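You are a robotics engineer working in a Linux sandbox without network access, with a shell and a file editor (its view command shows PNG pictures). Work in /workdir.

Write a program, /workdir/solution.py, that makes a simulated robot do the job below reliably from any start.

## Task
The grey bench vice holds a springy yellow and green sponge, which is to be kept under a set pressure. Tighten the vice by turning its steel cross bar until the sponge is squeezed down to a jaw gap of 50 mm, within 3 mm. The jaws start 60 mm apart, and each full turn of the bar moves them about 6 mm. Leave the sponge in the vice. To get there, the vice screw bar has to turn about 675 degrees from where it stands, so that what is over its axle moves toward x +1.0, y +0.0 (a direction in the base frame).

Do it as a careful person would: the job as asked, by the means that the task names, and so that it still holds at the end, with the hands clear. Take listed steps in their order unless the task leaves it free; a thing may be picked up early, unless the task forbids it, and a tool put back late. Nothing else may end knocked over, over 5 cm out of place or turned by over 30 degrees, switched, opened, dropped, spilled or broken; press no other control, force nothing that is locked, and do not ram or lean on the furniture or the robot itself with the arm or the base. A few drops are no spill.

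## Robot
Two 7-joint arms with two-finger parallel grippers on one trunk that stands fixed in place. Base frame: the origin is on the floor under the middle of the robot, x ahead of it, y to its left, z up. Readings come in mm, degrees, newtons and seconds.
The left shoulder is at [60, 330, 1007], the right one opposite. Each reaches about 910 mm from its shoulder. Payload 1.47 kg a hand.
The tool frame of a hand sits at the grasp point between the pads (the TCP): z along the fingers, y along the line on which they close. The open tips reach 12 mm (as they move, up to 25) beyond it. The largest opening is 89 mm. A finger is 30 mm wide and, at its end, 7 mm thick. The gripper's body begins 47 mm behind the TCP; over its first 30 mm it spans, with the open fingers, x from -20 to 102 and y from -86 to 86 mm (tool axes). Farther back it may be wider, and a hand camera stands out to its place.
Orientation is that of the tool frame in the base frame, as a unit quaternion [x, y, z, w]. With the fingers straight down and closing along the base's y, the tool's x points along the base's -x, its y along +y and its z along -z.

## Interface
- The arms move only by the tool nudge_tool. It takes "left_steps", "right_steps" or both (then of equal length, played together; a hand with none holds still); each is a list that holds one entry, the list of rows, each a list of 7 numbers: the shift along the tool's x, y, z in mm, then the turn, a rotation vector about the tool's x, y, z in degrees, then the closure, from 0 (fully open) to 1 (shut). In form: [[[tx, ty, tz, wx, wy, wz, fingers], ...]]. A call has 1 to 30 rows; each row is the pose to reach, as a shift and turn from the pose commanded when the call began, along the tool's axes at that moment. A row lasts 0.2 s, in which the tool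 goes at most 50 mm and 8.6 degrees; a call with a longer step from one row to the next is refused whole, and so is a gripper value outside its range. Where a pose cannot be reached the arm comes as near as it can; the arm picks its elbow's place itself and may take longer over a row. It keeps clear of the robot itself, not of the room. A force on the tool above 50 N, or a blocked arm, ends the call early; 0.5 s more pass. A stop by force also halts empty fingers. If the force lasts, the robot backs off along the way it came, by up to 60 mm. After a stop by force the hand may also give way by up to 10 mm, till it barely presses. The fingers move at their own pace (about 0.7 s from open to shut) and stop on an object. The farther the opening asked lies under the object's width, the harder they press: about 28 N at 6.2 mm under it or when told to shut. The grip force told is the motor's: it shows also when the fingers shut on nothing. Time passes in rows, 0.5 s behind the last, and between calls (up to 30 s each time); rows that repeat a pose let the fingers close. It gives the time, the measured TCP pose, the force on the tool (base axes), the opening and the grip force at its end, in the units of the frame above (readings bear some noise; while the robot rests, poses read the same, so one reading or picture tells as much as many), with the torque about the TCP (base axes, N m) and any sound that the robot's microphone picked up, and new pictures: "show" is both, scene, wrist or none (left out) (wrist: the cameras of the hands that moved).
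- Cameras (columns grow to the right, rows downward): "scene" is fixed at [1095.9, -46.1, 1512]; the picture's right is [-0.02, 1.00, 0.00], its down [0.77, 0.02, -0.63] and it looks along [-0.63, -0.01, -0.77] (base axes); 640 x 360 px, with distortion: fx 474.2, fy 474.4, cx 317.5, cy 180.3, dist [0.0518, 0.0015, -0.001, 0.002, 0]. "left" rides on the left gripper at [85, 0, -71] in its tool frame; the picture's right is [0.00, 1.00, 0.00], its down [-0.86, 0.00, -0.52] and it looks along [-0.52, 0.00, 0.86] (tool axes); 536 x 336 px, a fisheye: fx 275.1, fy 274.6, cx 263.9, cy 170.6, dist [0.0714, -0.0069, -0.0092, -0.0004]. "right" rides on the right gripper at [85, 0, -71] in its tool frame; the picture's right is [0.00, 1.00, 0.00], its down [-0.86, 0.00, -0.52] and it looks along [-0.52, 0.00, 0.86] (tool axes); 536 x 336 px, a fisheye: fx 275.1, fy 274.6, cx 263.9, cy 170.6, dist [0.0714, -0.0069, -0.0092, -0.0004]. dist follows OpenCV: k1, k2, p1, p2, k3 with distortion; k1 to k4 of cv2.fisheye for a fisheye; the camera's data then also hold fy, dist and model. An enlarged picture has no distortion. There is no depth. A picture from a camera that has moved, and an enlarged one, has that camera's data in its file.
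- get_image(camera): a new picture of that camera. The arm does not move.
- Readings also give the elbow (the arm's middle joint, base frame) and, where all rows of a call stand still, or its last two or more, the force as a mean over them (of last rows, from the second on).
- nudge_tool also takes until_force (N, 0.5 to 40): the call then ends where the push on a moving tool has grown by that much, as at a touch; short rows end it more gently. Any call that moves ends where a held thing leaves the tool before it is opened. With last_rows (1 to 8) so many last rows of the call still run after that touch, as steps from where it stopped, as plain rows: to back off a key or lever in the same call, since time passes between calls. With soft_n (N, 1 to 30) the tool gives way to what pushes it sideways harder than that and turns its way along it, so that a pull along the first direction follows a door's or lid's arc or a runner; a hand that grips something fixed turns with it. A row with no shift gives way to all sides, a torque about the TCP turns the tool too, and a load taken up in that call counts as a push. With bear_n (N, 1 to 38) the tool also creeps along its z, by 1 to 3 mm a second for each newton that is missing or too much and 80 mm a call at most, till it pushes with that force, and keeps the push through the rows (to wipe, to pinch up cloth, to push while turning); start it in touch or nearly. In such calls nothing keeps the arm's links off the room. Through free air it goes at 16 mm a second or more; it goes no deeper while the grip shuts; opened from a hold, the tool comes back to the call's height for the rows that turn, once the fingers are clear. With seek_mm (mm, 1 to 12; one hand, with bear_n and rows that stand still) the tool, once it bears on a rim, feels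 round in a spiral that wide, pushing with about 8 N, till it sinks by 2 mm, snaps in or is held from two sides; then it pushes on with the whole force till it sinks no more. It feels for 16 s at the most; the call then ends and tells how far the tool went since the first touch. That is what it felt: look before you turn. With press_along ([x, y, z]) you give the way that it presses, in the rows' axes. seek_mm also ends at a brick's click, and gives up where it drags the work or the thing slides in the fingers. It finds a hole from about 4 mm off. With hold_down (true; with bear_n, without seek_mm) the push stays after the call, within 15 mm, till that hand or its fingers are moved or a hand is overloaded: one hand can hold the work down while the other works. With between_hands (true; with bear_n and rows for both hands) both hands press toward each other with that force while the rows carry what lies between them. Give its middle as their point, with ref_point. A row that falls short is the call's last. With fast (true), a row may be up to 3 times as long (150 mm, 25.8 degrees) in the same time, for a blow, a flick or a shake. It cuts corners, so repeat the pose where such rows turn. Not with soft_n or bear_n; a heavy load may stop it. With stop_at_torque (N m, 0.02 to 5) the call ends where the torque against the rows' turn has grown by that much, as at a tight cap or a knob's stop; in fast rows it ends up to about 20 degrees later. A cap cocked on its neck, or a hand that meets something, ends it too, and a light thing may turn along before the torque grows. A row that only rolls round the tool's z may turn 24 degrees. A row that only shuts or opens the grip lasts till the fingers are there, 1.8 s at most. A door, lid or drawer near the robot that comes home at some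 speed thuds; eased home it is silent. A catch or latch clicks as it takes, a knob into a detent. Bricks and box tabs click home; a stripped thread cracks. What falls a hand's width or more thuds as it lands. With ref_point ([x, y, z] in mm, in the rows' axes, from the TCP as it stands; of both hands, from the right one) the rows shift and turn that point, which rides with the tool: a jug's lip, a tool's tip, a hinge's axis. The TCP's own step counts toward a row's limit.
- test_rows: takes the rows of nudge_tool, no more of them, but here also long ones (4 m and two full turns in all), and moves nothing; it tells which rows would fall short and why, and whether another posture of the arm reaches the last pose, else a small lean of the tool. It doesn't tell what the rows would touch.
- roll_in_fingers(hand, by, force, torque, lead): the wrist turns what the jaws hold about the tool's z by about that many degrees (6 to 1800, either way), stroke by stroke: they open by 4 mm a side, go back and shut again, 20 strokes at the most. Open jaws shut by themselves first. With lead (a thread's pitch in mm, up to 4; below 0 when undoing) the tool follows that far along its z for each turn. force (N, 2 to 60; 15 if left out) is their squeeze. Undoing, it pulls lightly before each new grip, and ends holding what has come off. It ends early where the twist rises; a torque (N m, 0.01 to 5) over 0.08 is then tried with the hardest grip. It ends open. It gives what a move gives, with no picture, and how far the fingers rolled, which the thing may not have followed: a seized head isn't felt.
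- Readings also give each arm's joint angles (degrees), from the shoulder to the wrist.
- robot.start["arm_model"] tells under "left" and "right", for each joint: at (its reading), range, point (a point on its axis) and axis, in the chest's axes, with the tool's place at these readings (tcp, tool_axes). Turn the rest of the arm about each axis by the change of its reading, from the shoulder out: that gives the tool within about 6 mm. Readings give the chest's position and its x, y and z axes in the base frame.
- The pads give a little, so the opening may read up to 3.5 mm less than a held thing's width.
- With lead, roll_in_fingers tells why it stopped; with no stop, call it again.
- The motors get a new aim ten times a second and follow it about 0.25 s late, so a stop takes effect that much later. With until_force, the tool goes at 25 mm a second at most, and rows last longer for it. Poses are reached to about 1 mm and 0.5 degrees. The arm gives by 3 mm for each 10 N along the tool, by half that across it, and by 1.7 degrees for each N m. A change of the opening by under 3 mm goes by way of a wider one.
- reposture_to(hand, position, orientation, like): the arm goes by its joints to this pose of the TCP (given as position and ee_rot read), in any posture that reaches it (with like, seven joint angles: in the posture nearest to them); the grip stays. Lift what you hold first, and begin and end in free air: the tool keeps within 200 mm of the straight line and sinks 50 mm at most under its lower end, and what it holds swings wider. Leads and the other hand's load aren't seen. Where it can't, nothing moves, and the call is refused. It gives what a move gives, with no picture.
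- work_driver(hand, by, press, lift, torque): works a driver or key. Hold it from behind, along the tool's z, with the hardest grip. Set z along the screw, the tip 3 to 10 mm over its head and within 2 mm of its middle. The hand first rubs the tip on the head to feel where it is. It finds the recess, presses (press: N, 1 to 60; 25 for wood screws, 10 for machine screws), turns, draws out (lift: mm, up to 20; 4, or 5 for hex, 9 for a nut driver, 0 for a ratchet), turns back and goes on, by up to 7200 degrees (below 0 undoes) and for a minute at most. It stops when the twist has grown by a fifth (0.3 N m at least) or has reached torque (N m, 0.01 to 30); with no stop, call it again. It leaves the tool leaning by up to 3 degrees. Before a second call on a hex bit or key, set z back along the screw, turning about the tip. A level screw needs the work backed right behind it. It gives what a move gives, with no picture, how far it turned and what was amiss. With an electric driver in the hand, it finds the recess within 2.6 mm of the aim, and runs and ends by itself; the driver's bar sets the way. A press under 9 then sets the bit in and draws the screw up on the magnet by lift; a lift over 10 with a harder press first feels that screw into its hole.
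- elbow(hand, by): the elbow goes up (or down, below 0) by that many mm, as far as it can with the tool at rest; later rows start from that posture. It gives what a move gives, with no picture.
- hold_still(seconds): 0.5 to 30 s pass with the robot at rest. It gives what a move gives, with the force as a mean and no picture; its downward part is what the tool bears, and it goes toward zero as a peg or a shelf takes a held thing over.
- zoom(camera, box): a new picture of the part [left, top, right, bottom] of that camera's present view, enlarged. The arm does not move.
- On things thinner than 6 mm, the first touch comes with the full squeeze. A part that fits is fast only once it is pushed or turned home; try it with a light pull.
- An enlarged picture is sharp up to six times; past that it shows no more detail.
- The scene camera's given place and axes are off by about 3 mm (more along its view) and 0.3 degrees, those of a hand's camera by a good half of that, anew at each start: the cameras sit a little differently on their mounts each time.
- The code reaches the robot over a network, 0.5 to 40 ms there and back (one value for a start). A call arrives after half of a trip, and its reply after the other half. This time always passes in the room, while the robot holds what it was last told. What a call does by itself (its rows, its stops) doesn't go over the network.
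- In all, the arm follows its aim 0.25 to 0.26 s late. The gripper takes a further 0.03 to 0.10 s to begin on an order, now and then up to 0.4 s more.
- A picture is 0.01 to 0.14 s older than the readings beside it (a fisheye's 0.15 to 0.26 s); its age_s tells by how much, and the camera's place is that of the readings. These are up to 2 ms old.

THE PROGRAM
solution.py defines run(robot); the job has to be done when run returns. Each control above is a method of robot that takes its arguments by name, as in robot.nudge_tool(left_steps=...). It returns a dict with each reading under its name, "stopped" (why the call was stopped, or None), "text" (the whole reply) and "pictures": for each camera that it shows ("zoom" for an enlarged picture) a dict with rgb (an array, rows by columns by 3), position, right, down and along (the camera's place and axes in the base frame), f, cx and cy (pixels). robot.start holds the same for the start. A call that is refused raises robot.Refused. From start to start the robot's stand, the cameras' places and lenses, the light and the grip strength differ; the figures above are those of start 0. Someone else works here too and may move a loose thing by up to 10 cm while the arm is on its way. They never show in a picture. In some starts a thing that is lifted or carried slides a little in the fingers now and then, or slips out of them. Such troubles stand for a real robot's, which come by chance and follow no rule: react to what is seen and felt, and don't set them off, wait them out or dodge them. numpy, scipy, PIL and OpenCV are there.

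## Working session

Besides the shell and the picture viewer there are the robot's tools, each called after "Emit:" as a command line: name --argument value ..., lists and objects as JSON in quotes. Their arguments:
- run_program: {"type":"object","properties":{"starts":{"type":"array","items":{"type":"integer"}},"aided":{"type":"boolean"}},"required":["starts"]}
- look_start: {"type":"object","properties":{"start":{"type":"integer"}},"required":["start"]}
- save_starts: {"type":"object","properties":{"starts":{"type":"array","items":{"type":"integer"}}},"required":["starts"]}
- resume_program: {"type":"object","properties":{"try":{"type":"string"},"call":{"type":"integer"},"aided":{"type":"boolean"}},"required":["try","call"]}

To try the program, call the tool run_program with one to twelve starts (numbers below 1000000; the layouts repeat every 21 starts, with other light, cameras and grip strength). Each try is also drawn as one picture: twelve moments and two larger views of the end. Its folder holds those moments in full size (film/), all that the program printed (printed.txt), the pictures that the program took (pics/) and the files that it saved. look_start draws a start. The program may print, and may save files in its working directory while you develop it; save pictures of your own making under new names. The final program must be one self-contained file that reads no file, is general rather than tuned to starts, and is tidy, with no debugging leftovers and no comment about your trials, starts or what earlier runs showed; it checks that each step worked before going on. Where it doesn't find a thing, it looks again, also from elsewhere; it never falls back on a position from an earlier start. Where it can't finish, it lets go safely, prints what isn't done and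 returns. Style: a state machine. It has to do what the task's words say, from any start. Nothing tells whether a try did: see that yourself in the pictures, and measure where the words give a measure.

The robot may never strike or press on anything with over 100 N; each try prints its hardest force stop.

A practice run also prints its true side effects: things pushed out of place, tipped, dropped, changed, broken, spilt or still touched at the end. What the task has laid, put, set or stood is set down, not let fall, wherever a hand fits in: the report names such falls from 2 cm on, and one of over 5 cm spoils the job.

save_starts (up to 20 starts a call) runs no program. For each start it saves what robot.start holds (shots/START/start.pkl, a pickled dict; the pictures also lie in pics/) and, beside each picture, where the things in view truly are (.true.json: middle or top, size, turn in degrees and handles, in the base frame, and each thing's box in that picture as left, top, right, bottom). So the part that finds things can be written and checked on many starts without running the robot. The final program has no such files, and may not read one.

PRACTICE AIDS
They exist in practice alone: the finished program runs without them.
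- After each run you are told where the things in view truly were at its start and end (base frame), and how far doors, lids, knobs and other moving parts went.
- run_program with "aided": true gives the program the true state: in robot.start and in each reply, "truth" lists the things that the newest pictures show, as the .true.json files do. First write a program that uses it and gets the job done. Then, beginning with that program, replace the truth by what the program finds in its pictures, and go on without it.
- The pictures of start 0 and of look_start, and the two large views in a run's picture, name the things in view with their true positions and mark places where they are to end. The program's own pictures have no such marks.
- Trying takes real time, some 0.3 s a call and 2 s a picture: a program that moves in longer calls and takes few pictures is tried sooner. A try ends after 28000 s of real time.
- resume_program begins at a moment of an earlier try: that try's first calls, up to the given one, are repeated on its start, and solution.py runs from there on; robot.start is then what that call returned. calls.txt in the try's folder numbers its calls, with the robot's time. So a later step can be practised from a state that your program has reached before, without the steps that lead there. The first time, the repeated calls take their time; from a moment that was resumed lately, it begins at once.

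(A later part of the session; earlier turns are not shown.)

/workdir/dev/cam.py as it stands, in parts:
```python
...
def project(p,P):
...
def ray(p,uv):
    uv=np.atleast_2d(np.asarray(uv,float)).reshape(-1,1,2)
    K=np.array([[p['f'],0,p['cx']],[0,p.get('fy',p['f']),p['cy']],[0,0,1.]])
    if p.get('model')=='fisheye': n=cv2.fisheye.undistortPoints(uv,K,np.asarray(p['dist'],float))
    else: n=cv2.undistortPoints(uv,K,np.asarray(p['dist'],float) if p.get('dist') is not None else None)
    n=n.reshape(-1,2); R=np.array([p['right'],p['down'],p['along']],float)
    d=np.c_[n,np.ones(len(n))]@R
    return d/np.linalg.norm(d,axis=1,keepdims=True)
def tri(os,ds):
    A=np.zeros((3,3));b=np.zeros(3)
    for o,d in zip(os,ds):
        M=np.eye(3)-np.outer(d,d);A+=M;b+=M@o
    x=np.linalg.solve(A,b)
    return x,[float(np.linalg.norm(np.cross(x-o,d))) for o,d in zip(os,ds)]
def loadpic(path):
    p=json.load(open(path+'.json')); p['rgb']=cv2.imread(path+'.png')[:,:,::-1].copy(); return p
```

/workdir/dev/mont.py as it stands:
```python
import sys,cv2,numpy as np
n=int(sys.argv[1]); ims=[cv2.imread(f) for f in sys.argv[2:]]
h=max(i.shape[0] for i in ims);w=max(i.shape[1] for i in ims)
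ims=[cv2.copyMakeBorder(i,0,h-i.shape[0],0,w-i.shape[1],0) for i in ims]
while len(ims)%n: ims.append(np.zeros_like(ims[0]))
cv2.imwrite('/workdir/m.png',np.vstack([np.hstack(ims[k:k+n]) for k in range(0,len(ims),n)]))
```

View /workdir/m.png

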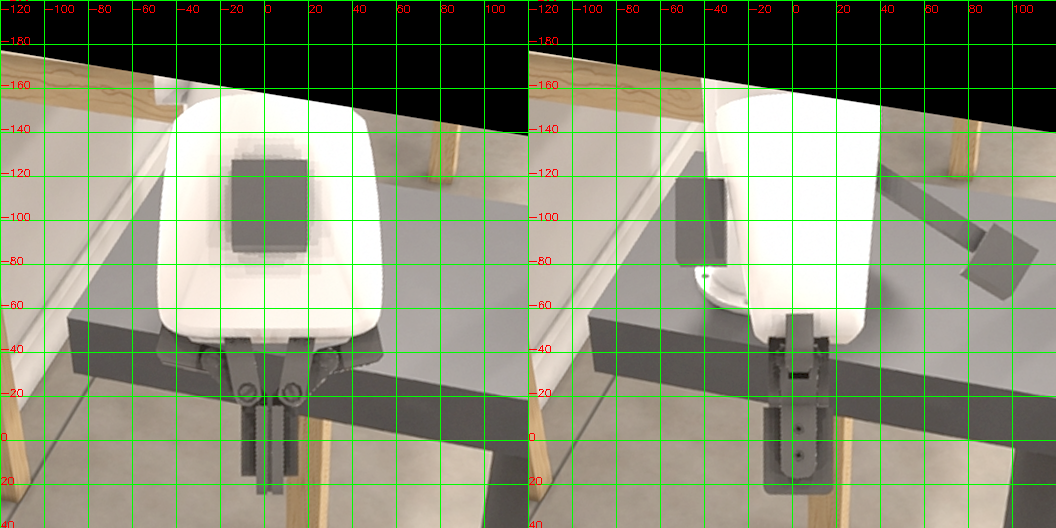

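```bash
cd /workdir; d=runs/005_start3/pics; python3 dev/mont.py 2 $d/009_zoom.png $d/013_zoom.png $d/022_zoom.png $d/001_zoom.png $d/004_left.png $d/021_right.png
```

```text
(no output)
```

View /workdir/m.png

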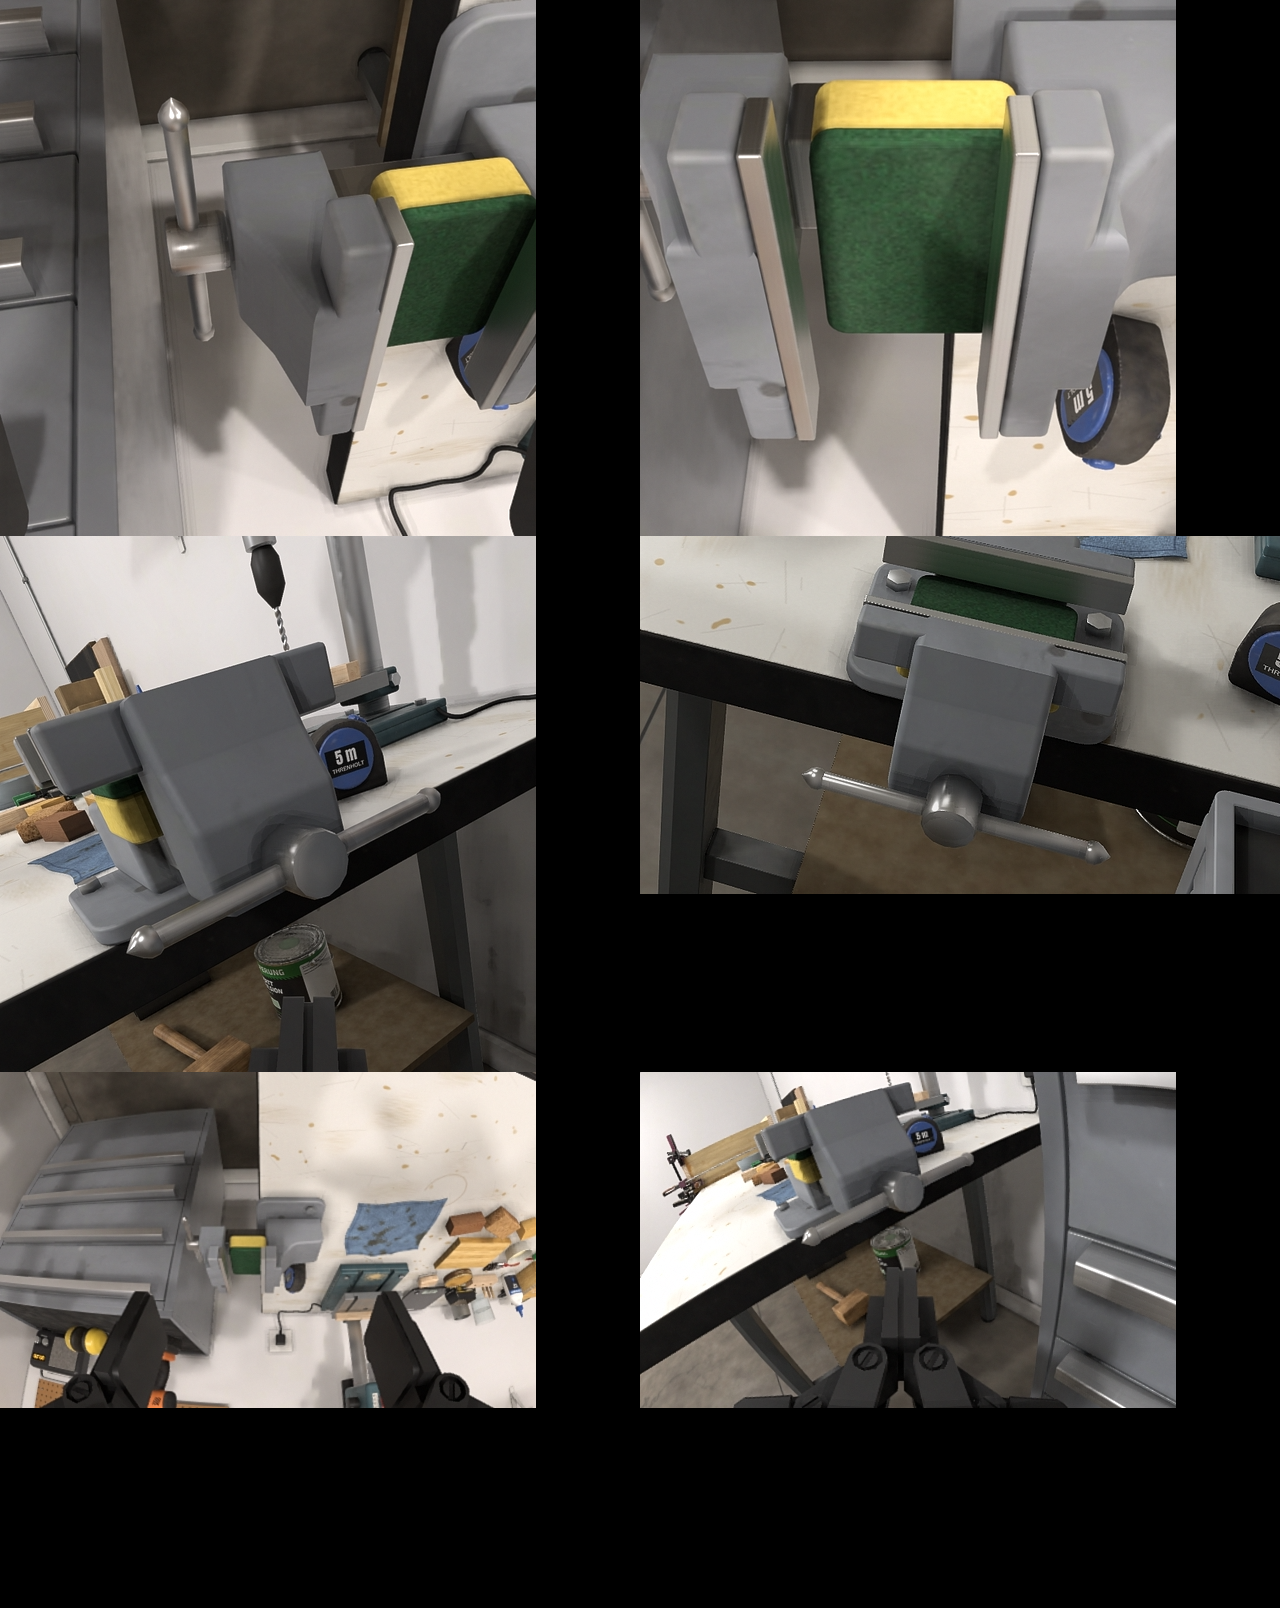

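```bash
cd /workdir; cat > dev/t5.py <<'EOF'
import sys; sys.path.insert(0,'dev')
from cam import *
d='runs/005_start3/pics/'
B=loadpic(d+'009_zoom');A=loadpic(d+'013_zoom');F=loadpic(d+'022_zoom');S=loadpic(d+'001_zoom');Z=loadpic(d+'031_zoom');W=loadpic(d+'004_left');G=loadpic(d+'021_right')
H=np.array([780,28,846.])
def T(name,*obs):
    x,e=tri([np.array(p['position']) for p,_ in obs],[ray(p,uv)[0] for p,uv in obs]); print(name,np.round(x-H,1),np.round(e,1))
def onz(name,p,uv,z,k=2):
    r=ray(p,uv)[0]; o=np.array(p['position'])-H; print(name,np.round(o+r*(z-o[k])/r[k],1))
T('tip near',(B,(172,97)),(F,(126,415)),(S,(163,239)))
T('knob near',(B,(172,117)),(F,(146,404)),(S,(175,241)))
T('knob far',(B,(205,332)),(F,(428,265)),(S,(458,316)))
T('hub face',(F,(318,330)),(S,(308,291)))
T('mov plate near top inner',(B,(413,245)),(A,(123,155)))
T('mov plate near top outer',(B,(397,246)),(A,(98,155)))
T('mov plate near bot inner',(B,(394,197)),(A,(129,98)))
T('mov plate far top inner',(B,(362,430)),(A,(174,440)))
T('fix plate far top inner',(B,(481,409)),(A,(341,438)))
T('sponge near top right',(B,(534,196)),(A,(375,128)))
T('sponge near bot left',(B,(380,170)),(A,(180,81)))
T('body near bottom front',(B,(224,162)),(F,(205,365)))
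for n,uv in (('mov in near',(123,155)),('mov out near',(98,155)),('mov in far',(174,440)),('mov out far',(157,440)),('fix in near',(376,155)),('fix out near',(400,155)),('fix in far',(341,438)),('fix out far',(357,438)),('mov back near',(28,160)),('fix back near',(473,155)),('fix back far',(408,432)),('mov body back',(27,250)),('mov body back far',(70,388))): onz(n,A,uv,74)
for n,uv in (('sp l',(173,150)),('sp l far',(188,325)),('sp near',(270,130)),('sp far',(270,332))): onz(n,A,uv,48)
onz('handle top',Z,(503,251),74); onz('handle top2',Z,(585,266),74);onz('handle top3',Z,(489,340),64)
T('h2 end',(B,(22,238)),(G,(449,161)))
T('h2 end low',(B,(27,292)),(G,(433,190)))
T('cab corner',(W,(209,283)),(Z,(603,130)))
EOF
python3 dev/t5.py
```

```text
tip near [-82.6   1.9   0.6] [1.2 1.  1.9]
knob near [-74.9   0.8   2.1] [0.9 0.7 1.4]
knob far [78.6  2.7  0.6] [1.3 1.7 1. ]
hub face [ 1.6 -5.  -1.3] [0.1 0.1]
mov plate near top inner [-71.5  74.9  81. ] [0.5 0.5]
mov plate near top outer [-72.3  68.9  81.5] [0.3 0.3]
mov plate near bot inner [-73.2  74.5  59.7] [0. 0.]
mov plate far top inner [72.3 74.6 81.3] [0.2 0.2]
fix plate far top inner [ 69.  138.5  82.5] [0.1 0.1]
sponge near top right [-50.4 142.9  46.3] [0.8 0.8]
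sponge near bot left [-51.   83.9  21.9] [0.5 0.5]
body near bottom front [-43.9  20.2  -2.8] [0.8 0.8]
mov in near [-65.9  73.5  74. ]
mov out near [-66.  67.  74.]
mov in far [85. 73. 74.]
mov out far [84.9 66.2 74. ]
fix in near [-65.5 139.6  74. ]
fix out near [-65.5 145.9  74. ]
fix in far [ 84.2 139.9  74. ]
fix out far [ 84.2 146.3  74. ]
mov back near [-64.4  48.3  74. ]
fix back near [-65.3 165.1  74. ]
fix back far [ 79.7 166.2  74. ]
mov body back [-29.1  40.1  74. ]
mov body back far [46.1 38.7 74. ]
sp l [-44.8  82.8  48. ]
sp l far [43.  80.5 48. ]
sp near [-52.3 112.   48. ]
sp far [ 47.8 111.7  48. ]
handle top [ 74. -99.  74.]
handle top2 [108.3 -94.7  74. ]
handle top3 [  73. -140.   64.]
h2 end [  65.6 -107.1  -56.6] [19.1 19.1]
h2 end low [  78.2 -105.4  -60.9] [10.5 10.5]
cab corner [120.5 -10.8 155.9] [59.4 59.4]
```

```bash
cd /workdir; cat > dev/t6.py <<'EOF'
import sys; sys.path.insert(0,'dev')
from cam import *
from scipy.ndimage import map_coordinates
from scipy.signal import find_peaks
def prof(p,H,z=80.):
    ys=np.arange(35,175,0.1); xs=np.arange(-60,60,1.)
    P=np.stack(np.meshgrid(xs,ys,[z],indexing='ij'),-1).reshape(-1,3)+H
    uv=project(p,P); g=p['rgb'].astype(float)[...,0]
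    v=map_coordinates(g,[uv[:,1],uv[:,0]],order=1).reshape(len(xs),len(ys))
    m=v.mean(0); d=np.gradient(m)*10
    pk,_=find_peaks(abs(d),height=25,distance=8)
    print([(round(float(ys[k]),1),int(d[k])) for k in pk])
for run,H,names in (('005_start3',[780,28,846],['013','050']),('005_start10',[730,-72,846],['013','049']),('004_start0',[780,28,846],['049'])):
    for n in names: print(run,n,end=' '); prof(loadpic(f'runs/{run}/pics/{n}_zoom'),np.array(H))
EOF
python3 dev/t6.py; python3 dev/mont.py 2 runs/005_start3/pics/050_zoom.png runs/005_start10/pics/013_zoom.png
```

```text
005_start3 013 [(41.3, 45), (50.4, 30), (68.3, 111), (74.6, -91), (79.6, -27), (85.8, -54), (122.6, -104), (126.0, 125), (134.9, -54), (138.2, 96), (144.9, -173), (146.1, 36), (147.2, 51)]
005_start3 050 [(50.7, 43), (77.8, 105), (84.0, -98), (87.7, -39), (122.6, -95), (125.9, 113), (134.9, -46), (138.2, 89), (144.9, -156), (146.1, 34), (147.2, 46)]
005_start10 013 [(40.7, 54), (49.6, 27), (67.1, 110), (73.2, -91), (78.0, -37), (84.1, -48), (120.1, -110), (123.3, 130), (131.8, -42), (134.9, 96), (141.4, -182), (142.2, 36), (143.6, 42), (170.3, -38)]
005_start10 049 [(48.6, 50), (57.4, 25), (74.9, 107), (80.9, -103), (84.6, -58), (119.6, -107), (122.8, 128), (131.6, -40), (134.8, 96), (141.3, -182), (142.1, 36), (143.5, 43), (170.2, -40)]
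004_start0 049 [(53.8, 38), (62.5, 32), (79.3, -64), (80.1, 105), (86.1, -112), (89.1, -33), (123.3, -76), (126.5, 92), (133.8, -58), (136.5, 131), (142.9, -139), (143.7, 64), (145.1, 35), (171.8, -35)]
```

View /workdir/m.png

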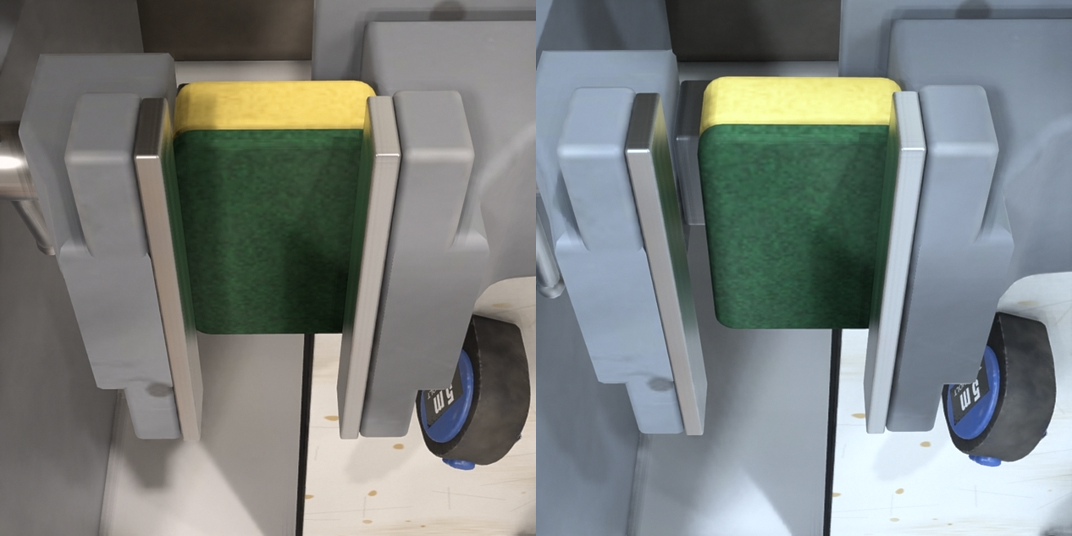

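```bash
cd /workdir; cat > dev/t7.py <<'EOF'
import sys; sys.path.insert(0,'dev')
from cam import *
from scipy.ndimage import map_coordinates
from scipy.optimize import minimize
def field(p,s):
    g=cv2.GaussianBlur(np.sqrt(p['rgb'].astype(np.float32)),(0,0),s)
    return cv2.Sobel(g,-1,1,0)/8*s,cv2.Sobel(g,-1,0,1)/8*s
def score(p,F,segs):
    tot=0
    for a,b in segs:
        a=np.array(a,float);b=np.array(b,float); n=12
        uv=project(p,np.linspace(a,b,n)); t=uv[-1]-uv[0]; nn=np.array([-t[1],t[0]])/np.linalg.norm(t)
        m=uv.astype(np.float32)[None]
        g=np.abs(cv2.remap(F[0],m,None,1)*nn[0]+cv2.remap(F[1],m,None,1)*nn[1]).mean(-1)
        tot+=np.tanh(g/0.8).mean()
    return tot
names='top L Ln bot t yin gap rb rh h0 h1 by bx bz'.split()
x0=np.array([80,71,71,59,6.3,74,62.5,5,14,-11,19,0,0,0.])
def segs(D,H,p,trav,ang,kind):
    top,L,Ln,bot,t,yin,gap,rb,rh,h0,h1,by,bx,bz=D; S=[]
    if kind in 'AB':
        for y,s in ((yin+trav,-1),(yin+gap,1)):
            if kind=='B' and s==1: S+=[((10,y,top),(L-3,y,top))]; continue
            S+=[((-Ln+3,y,top),(-25,y,top)),((-25,y,top),(25,y,top)),((25,y,top),(L-3,y,top)),((-Ln+3,y+s*t,top),(0,y+s*t,top)),((0,y+s*t,top),(L-3,y+s*t,top)),((L,y+s,top),(L,y+s*(t-1),top)),((-Ln,y+s,top),(-Ln,y+s*(t-1),top)),((-Ln,y+s,bot),(-Ln,y+s*(t-1),bot)),((-Ln,y,top-2),(-Ln,y,bot+2))]
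    if kind in 'BF':
        c=np.array([bx,by+trav,bz]); d=np.array([np.sin(ang),0,np.cos(ang)]); e=np.array(p['position'])-H-c
        n=np.cross(d,e); n/=np.linalg.norm(n)
        for s in (1,-1):
            for k in (1,-1): S.append((c+k*d*25+s*n*rb,c+k*d*68+s*n*rb))
        c=np.array([bx,trav,bz]);Y=np.array([0,1,0]); n=np.cross(Y,e); n/=np.linalg.norm(n); m=np.cross(n,Y)
        for s in (1,-1): S.append((c+Y*(h0+2)+s*n*rh,c+Y*(h1-3)+s*n*rh))
        if kind=='B': S.append((c+Y*h0+m*rh*.9+n*6,c+Y*h0+m*rh*.9-n*6))
        else:
            aa=np.linspace(0,2*np.pi,13); q=[c+Y*h0+(rh-.5)*(n*np.cos(a)+m*np.sin(a)) for a in aa]; S+=list(zip(q[:-1],q[1:]))[::2]
    return [(np.array(a)+H,np.array(b)+H) for a,b in S]
for run,H,nm,turn in (('005_start3',[780,28,846],['013','009','022','050','055','047'],558.8),('005_start10',[730,-72,846],['013','009','022','049','053','045'],477.4)):
    H=np.array(H,float); ps=[loadpic(f'runs/{run}/pics/{n}_zoom') for n in nm]; x=x0.copy()
    for s in (2.5,1.2):
        Fs=[field(p,s) for p in ps]
        def f(D): return -sum(score(p,F,segs(D,H,p,(i>2)*turn/60,np.radians(90+(i>2)*turn),'ABF'[i%3])) for i,(p,F) in enumerate(zip(ps,Fs)))
        x=minimize(f,x,method='Powell',bounds=[(v-3.5,v+3.5) for v in x],options=dict(maxiter=4,xtol=.03)).x
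    print(run,dict(zip(names,np.round(x,1).tolist())))
EOF
time python3 dev/t7.py
cat > dev/t8.py <<'EOF'
import numpy as np, itertools
from scipy.spatial.transform import Rotation as Rot
def box(x0,x1,y,z0,z1,st=3):
    g=[np.linspace(a,b,max(2,int((b-a)/st)+1)) for a,b in ((x0,x1),(-y,y),(z0,z1))]
    P=np.stack(np.meshgrid(*g,indexing='ij'),-1); m=np.ones(P.shape[:3],bool); m[1:-1,1:-1,1:-1]=False; return P[m]
fing=np.vstack([box(-15,15,6,-15,24.5),box(-9,9,12.5,-15,16)])
hand=np.vstack([box(-14,14,20,-30,-15),box(-14,14,30,-45,-28),box(-7,7,51.5,-58,-34.5),box(-22,30,51,-75,-46),box(-30,35,51,-120,-75),box(-38,38,48,-160,-120),box(-55,-30,18,-125,-78),box(75,110,15,-98,-63),box(-48,48,48,-260,-160,8)])
def dbox(P,lo,hi): 
    d=np.maximum(np.array(lo)-P,P-np.array(hi)); return (np.linalg.norm(np.maximum(d,0),axis=1)+np.minimum(d.max(1),0)).min()
def clear(th,roll,pitch,R,D,trav=0):
    t=np.radians(th);p=np.radians(pitch); z=np.array([np.sin(t)*np.cos(p),np.cos(t)*np.cos(p),-np.sin(p)]); x=np.array([0,0,1.])-z*z[2]; x/=np.linalg.norm(x)
    M=Rot.from_matrix(np.c_[x,np.cross(z,x),z])*Rot.from_rotvec([0,0,roll],degrees=True)
    out={k:99 for k in ('hub','fhub','bar','body','cab','handle')}
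    for a in np.radians(np.arange(0,360,10)):
        c=R*np.array([np.sin(a),0,np.cos(a)])+z*(D/z[1]-24.5); h=M.apply(hand)+c; f=M.apply(fing)+c; al=np.vstack([h,f])
        def hub(P): return np.hypot(np.maximum(np.hypot(P[:,0],P[:,2])-14,0),np.maximum(-11-P[:,1],0)).min()
        b=a+np.radians(23); d=np.array([np.sin(b),0,np.cos(b)]); s=np.clip(h@d,-80,80)
        v=dict(hub=hub(h),fhub=hub(f),bar=(np.linalg.norm(h-s[:,None]*d,axis=1)-6).min(),body=dbox(al,(-41,19,-8),(41,70,30)),cab=dbox(al,(106,-900,-900),(900,-55,122)),handle=min(dbox(al,(72,-900,48),(110,-98,76)),dbox(al,(72,-900,-80),(110,-98,-50))))
        out={k:min(out[k],v[k]) for k in out}
    return {k:round(float(v),1) for k,v in out.items()}
print('tried',clear(35,15,0,52,13))
for th,roll,pitch,R,D in [(25,15,0,48,10),(25,0,0,48,10),(25,8,0,48,10),(28,8,0,48,9),(22,8,0,46,10),(25,8,10,48,10),(25,8,-10,48,10),(25,8,0,44,10),(25,-15,0,46,10),(27,8,0,46,9)]: print(th,roll,pitch,R,D,clear(th,roll,pitch,R,D))
EOF
python3 dev/t8.py
```

```text
005_start3 {'top': 82.0, 'L': 70.3, 'Ln': 73.6, 'bot': 59.5, 't': 5.8, 'yin': 74.8, 'gap': 63.4, 'rb': 5.0, 'rh': 15.2, 'h0': -10.0, 'h1': 14.4, 'by': 0.9, 'bx': 0.7, 'bz': 0.9}
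005_start10 {'top': 77.9, 'L': 71.6, 'Ln': 71.0, 'bot': 55.5, 't': 5.9, 'yin': 72.6, 'gap': 62.8, 'rb': 1.8, 'rh': 14.9, 'h0': -12.2, 'h1': 13.5, 'by': -0.1, 'bx': -0.7, 'bz': 0.4}
tried {'hub': 0.0, 'fhub': 12.1, 'bar': -0.2, 'body': 0.4, 'cab': 36.5, 'handle': 22.2}
25 15 0 48 10 {'hub': 5.1, 'fhub': 11.3, 'bar': 10.1, 'body': 4.9, 'cab': 31.4, 'handle': 14.5}
25 0 0 48 10 {'hub': 6.4, 'fhub': 12.1, 'bar': 11.3, 'body': 6.5, 'cab': 31.6, 'handle': 14.9}
25 8 0 48 10 {'hub': 5.6, 'fhub': 11.6, 'bar': 10.6, 'body': 5.6, 'cab': 31.2, 'handle': 14.3}
28 8 0 48 9 {'hub': 4.7, 'fhub': 10.4, 'bar': 9.7, 'body': 6.2, 'cab': 35.0, 'handle': 17.6}
22 8 0 46 10 {'hub': 7.5, 'fhub': 10.9, 'bar': 12.5, 'body': 6.0, 'cab': 29.9, 'handle': 11.7}
25 8 10 48 10 {'hub': 4.1, 'fhub': 10.6, 'bar': 9.1, 'body': 5.2, 'cab': 30.8, 'handle': 9.3}
25 8 -10 48 10 {'hub': 3.3, 'fhub': 10.1, 'bar': 8.4, 'body': 3.4, 'cab': 30.8, 'handle': 16.1}
25 8 0 44 10 {'hub': 5.6, 'fhub': 7.9, 'bar': 10.6, 'body': 5.6, 'cab': 35.2, 'handle': 17.8}
25 -15 0 46 10 {'hub': 5.1, 'fhub': 9.5, 'bar': 10.1, 'body': 4.9, 'cab': 33.5, 'handle': 21.1}
27 8 0 46 9 {'hub': 5.3, 'fhub': 9.0, 'bar': 10.3, 'body': 6.4, 'cab': 35.9, 'handle': 18.2}
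real	0m27.328s
user	0m27.207s
sys	0m0.241s
```

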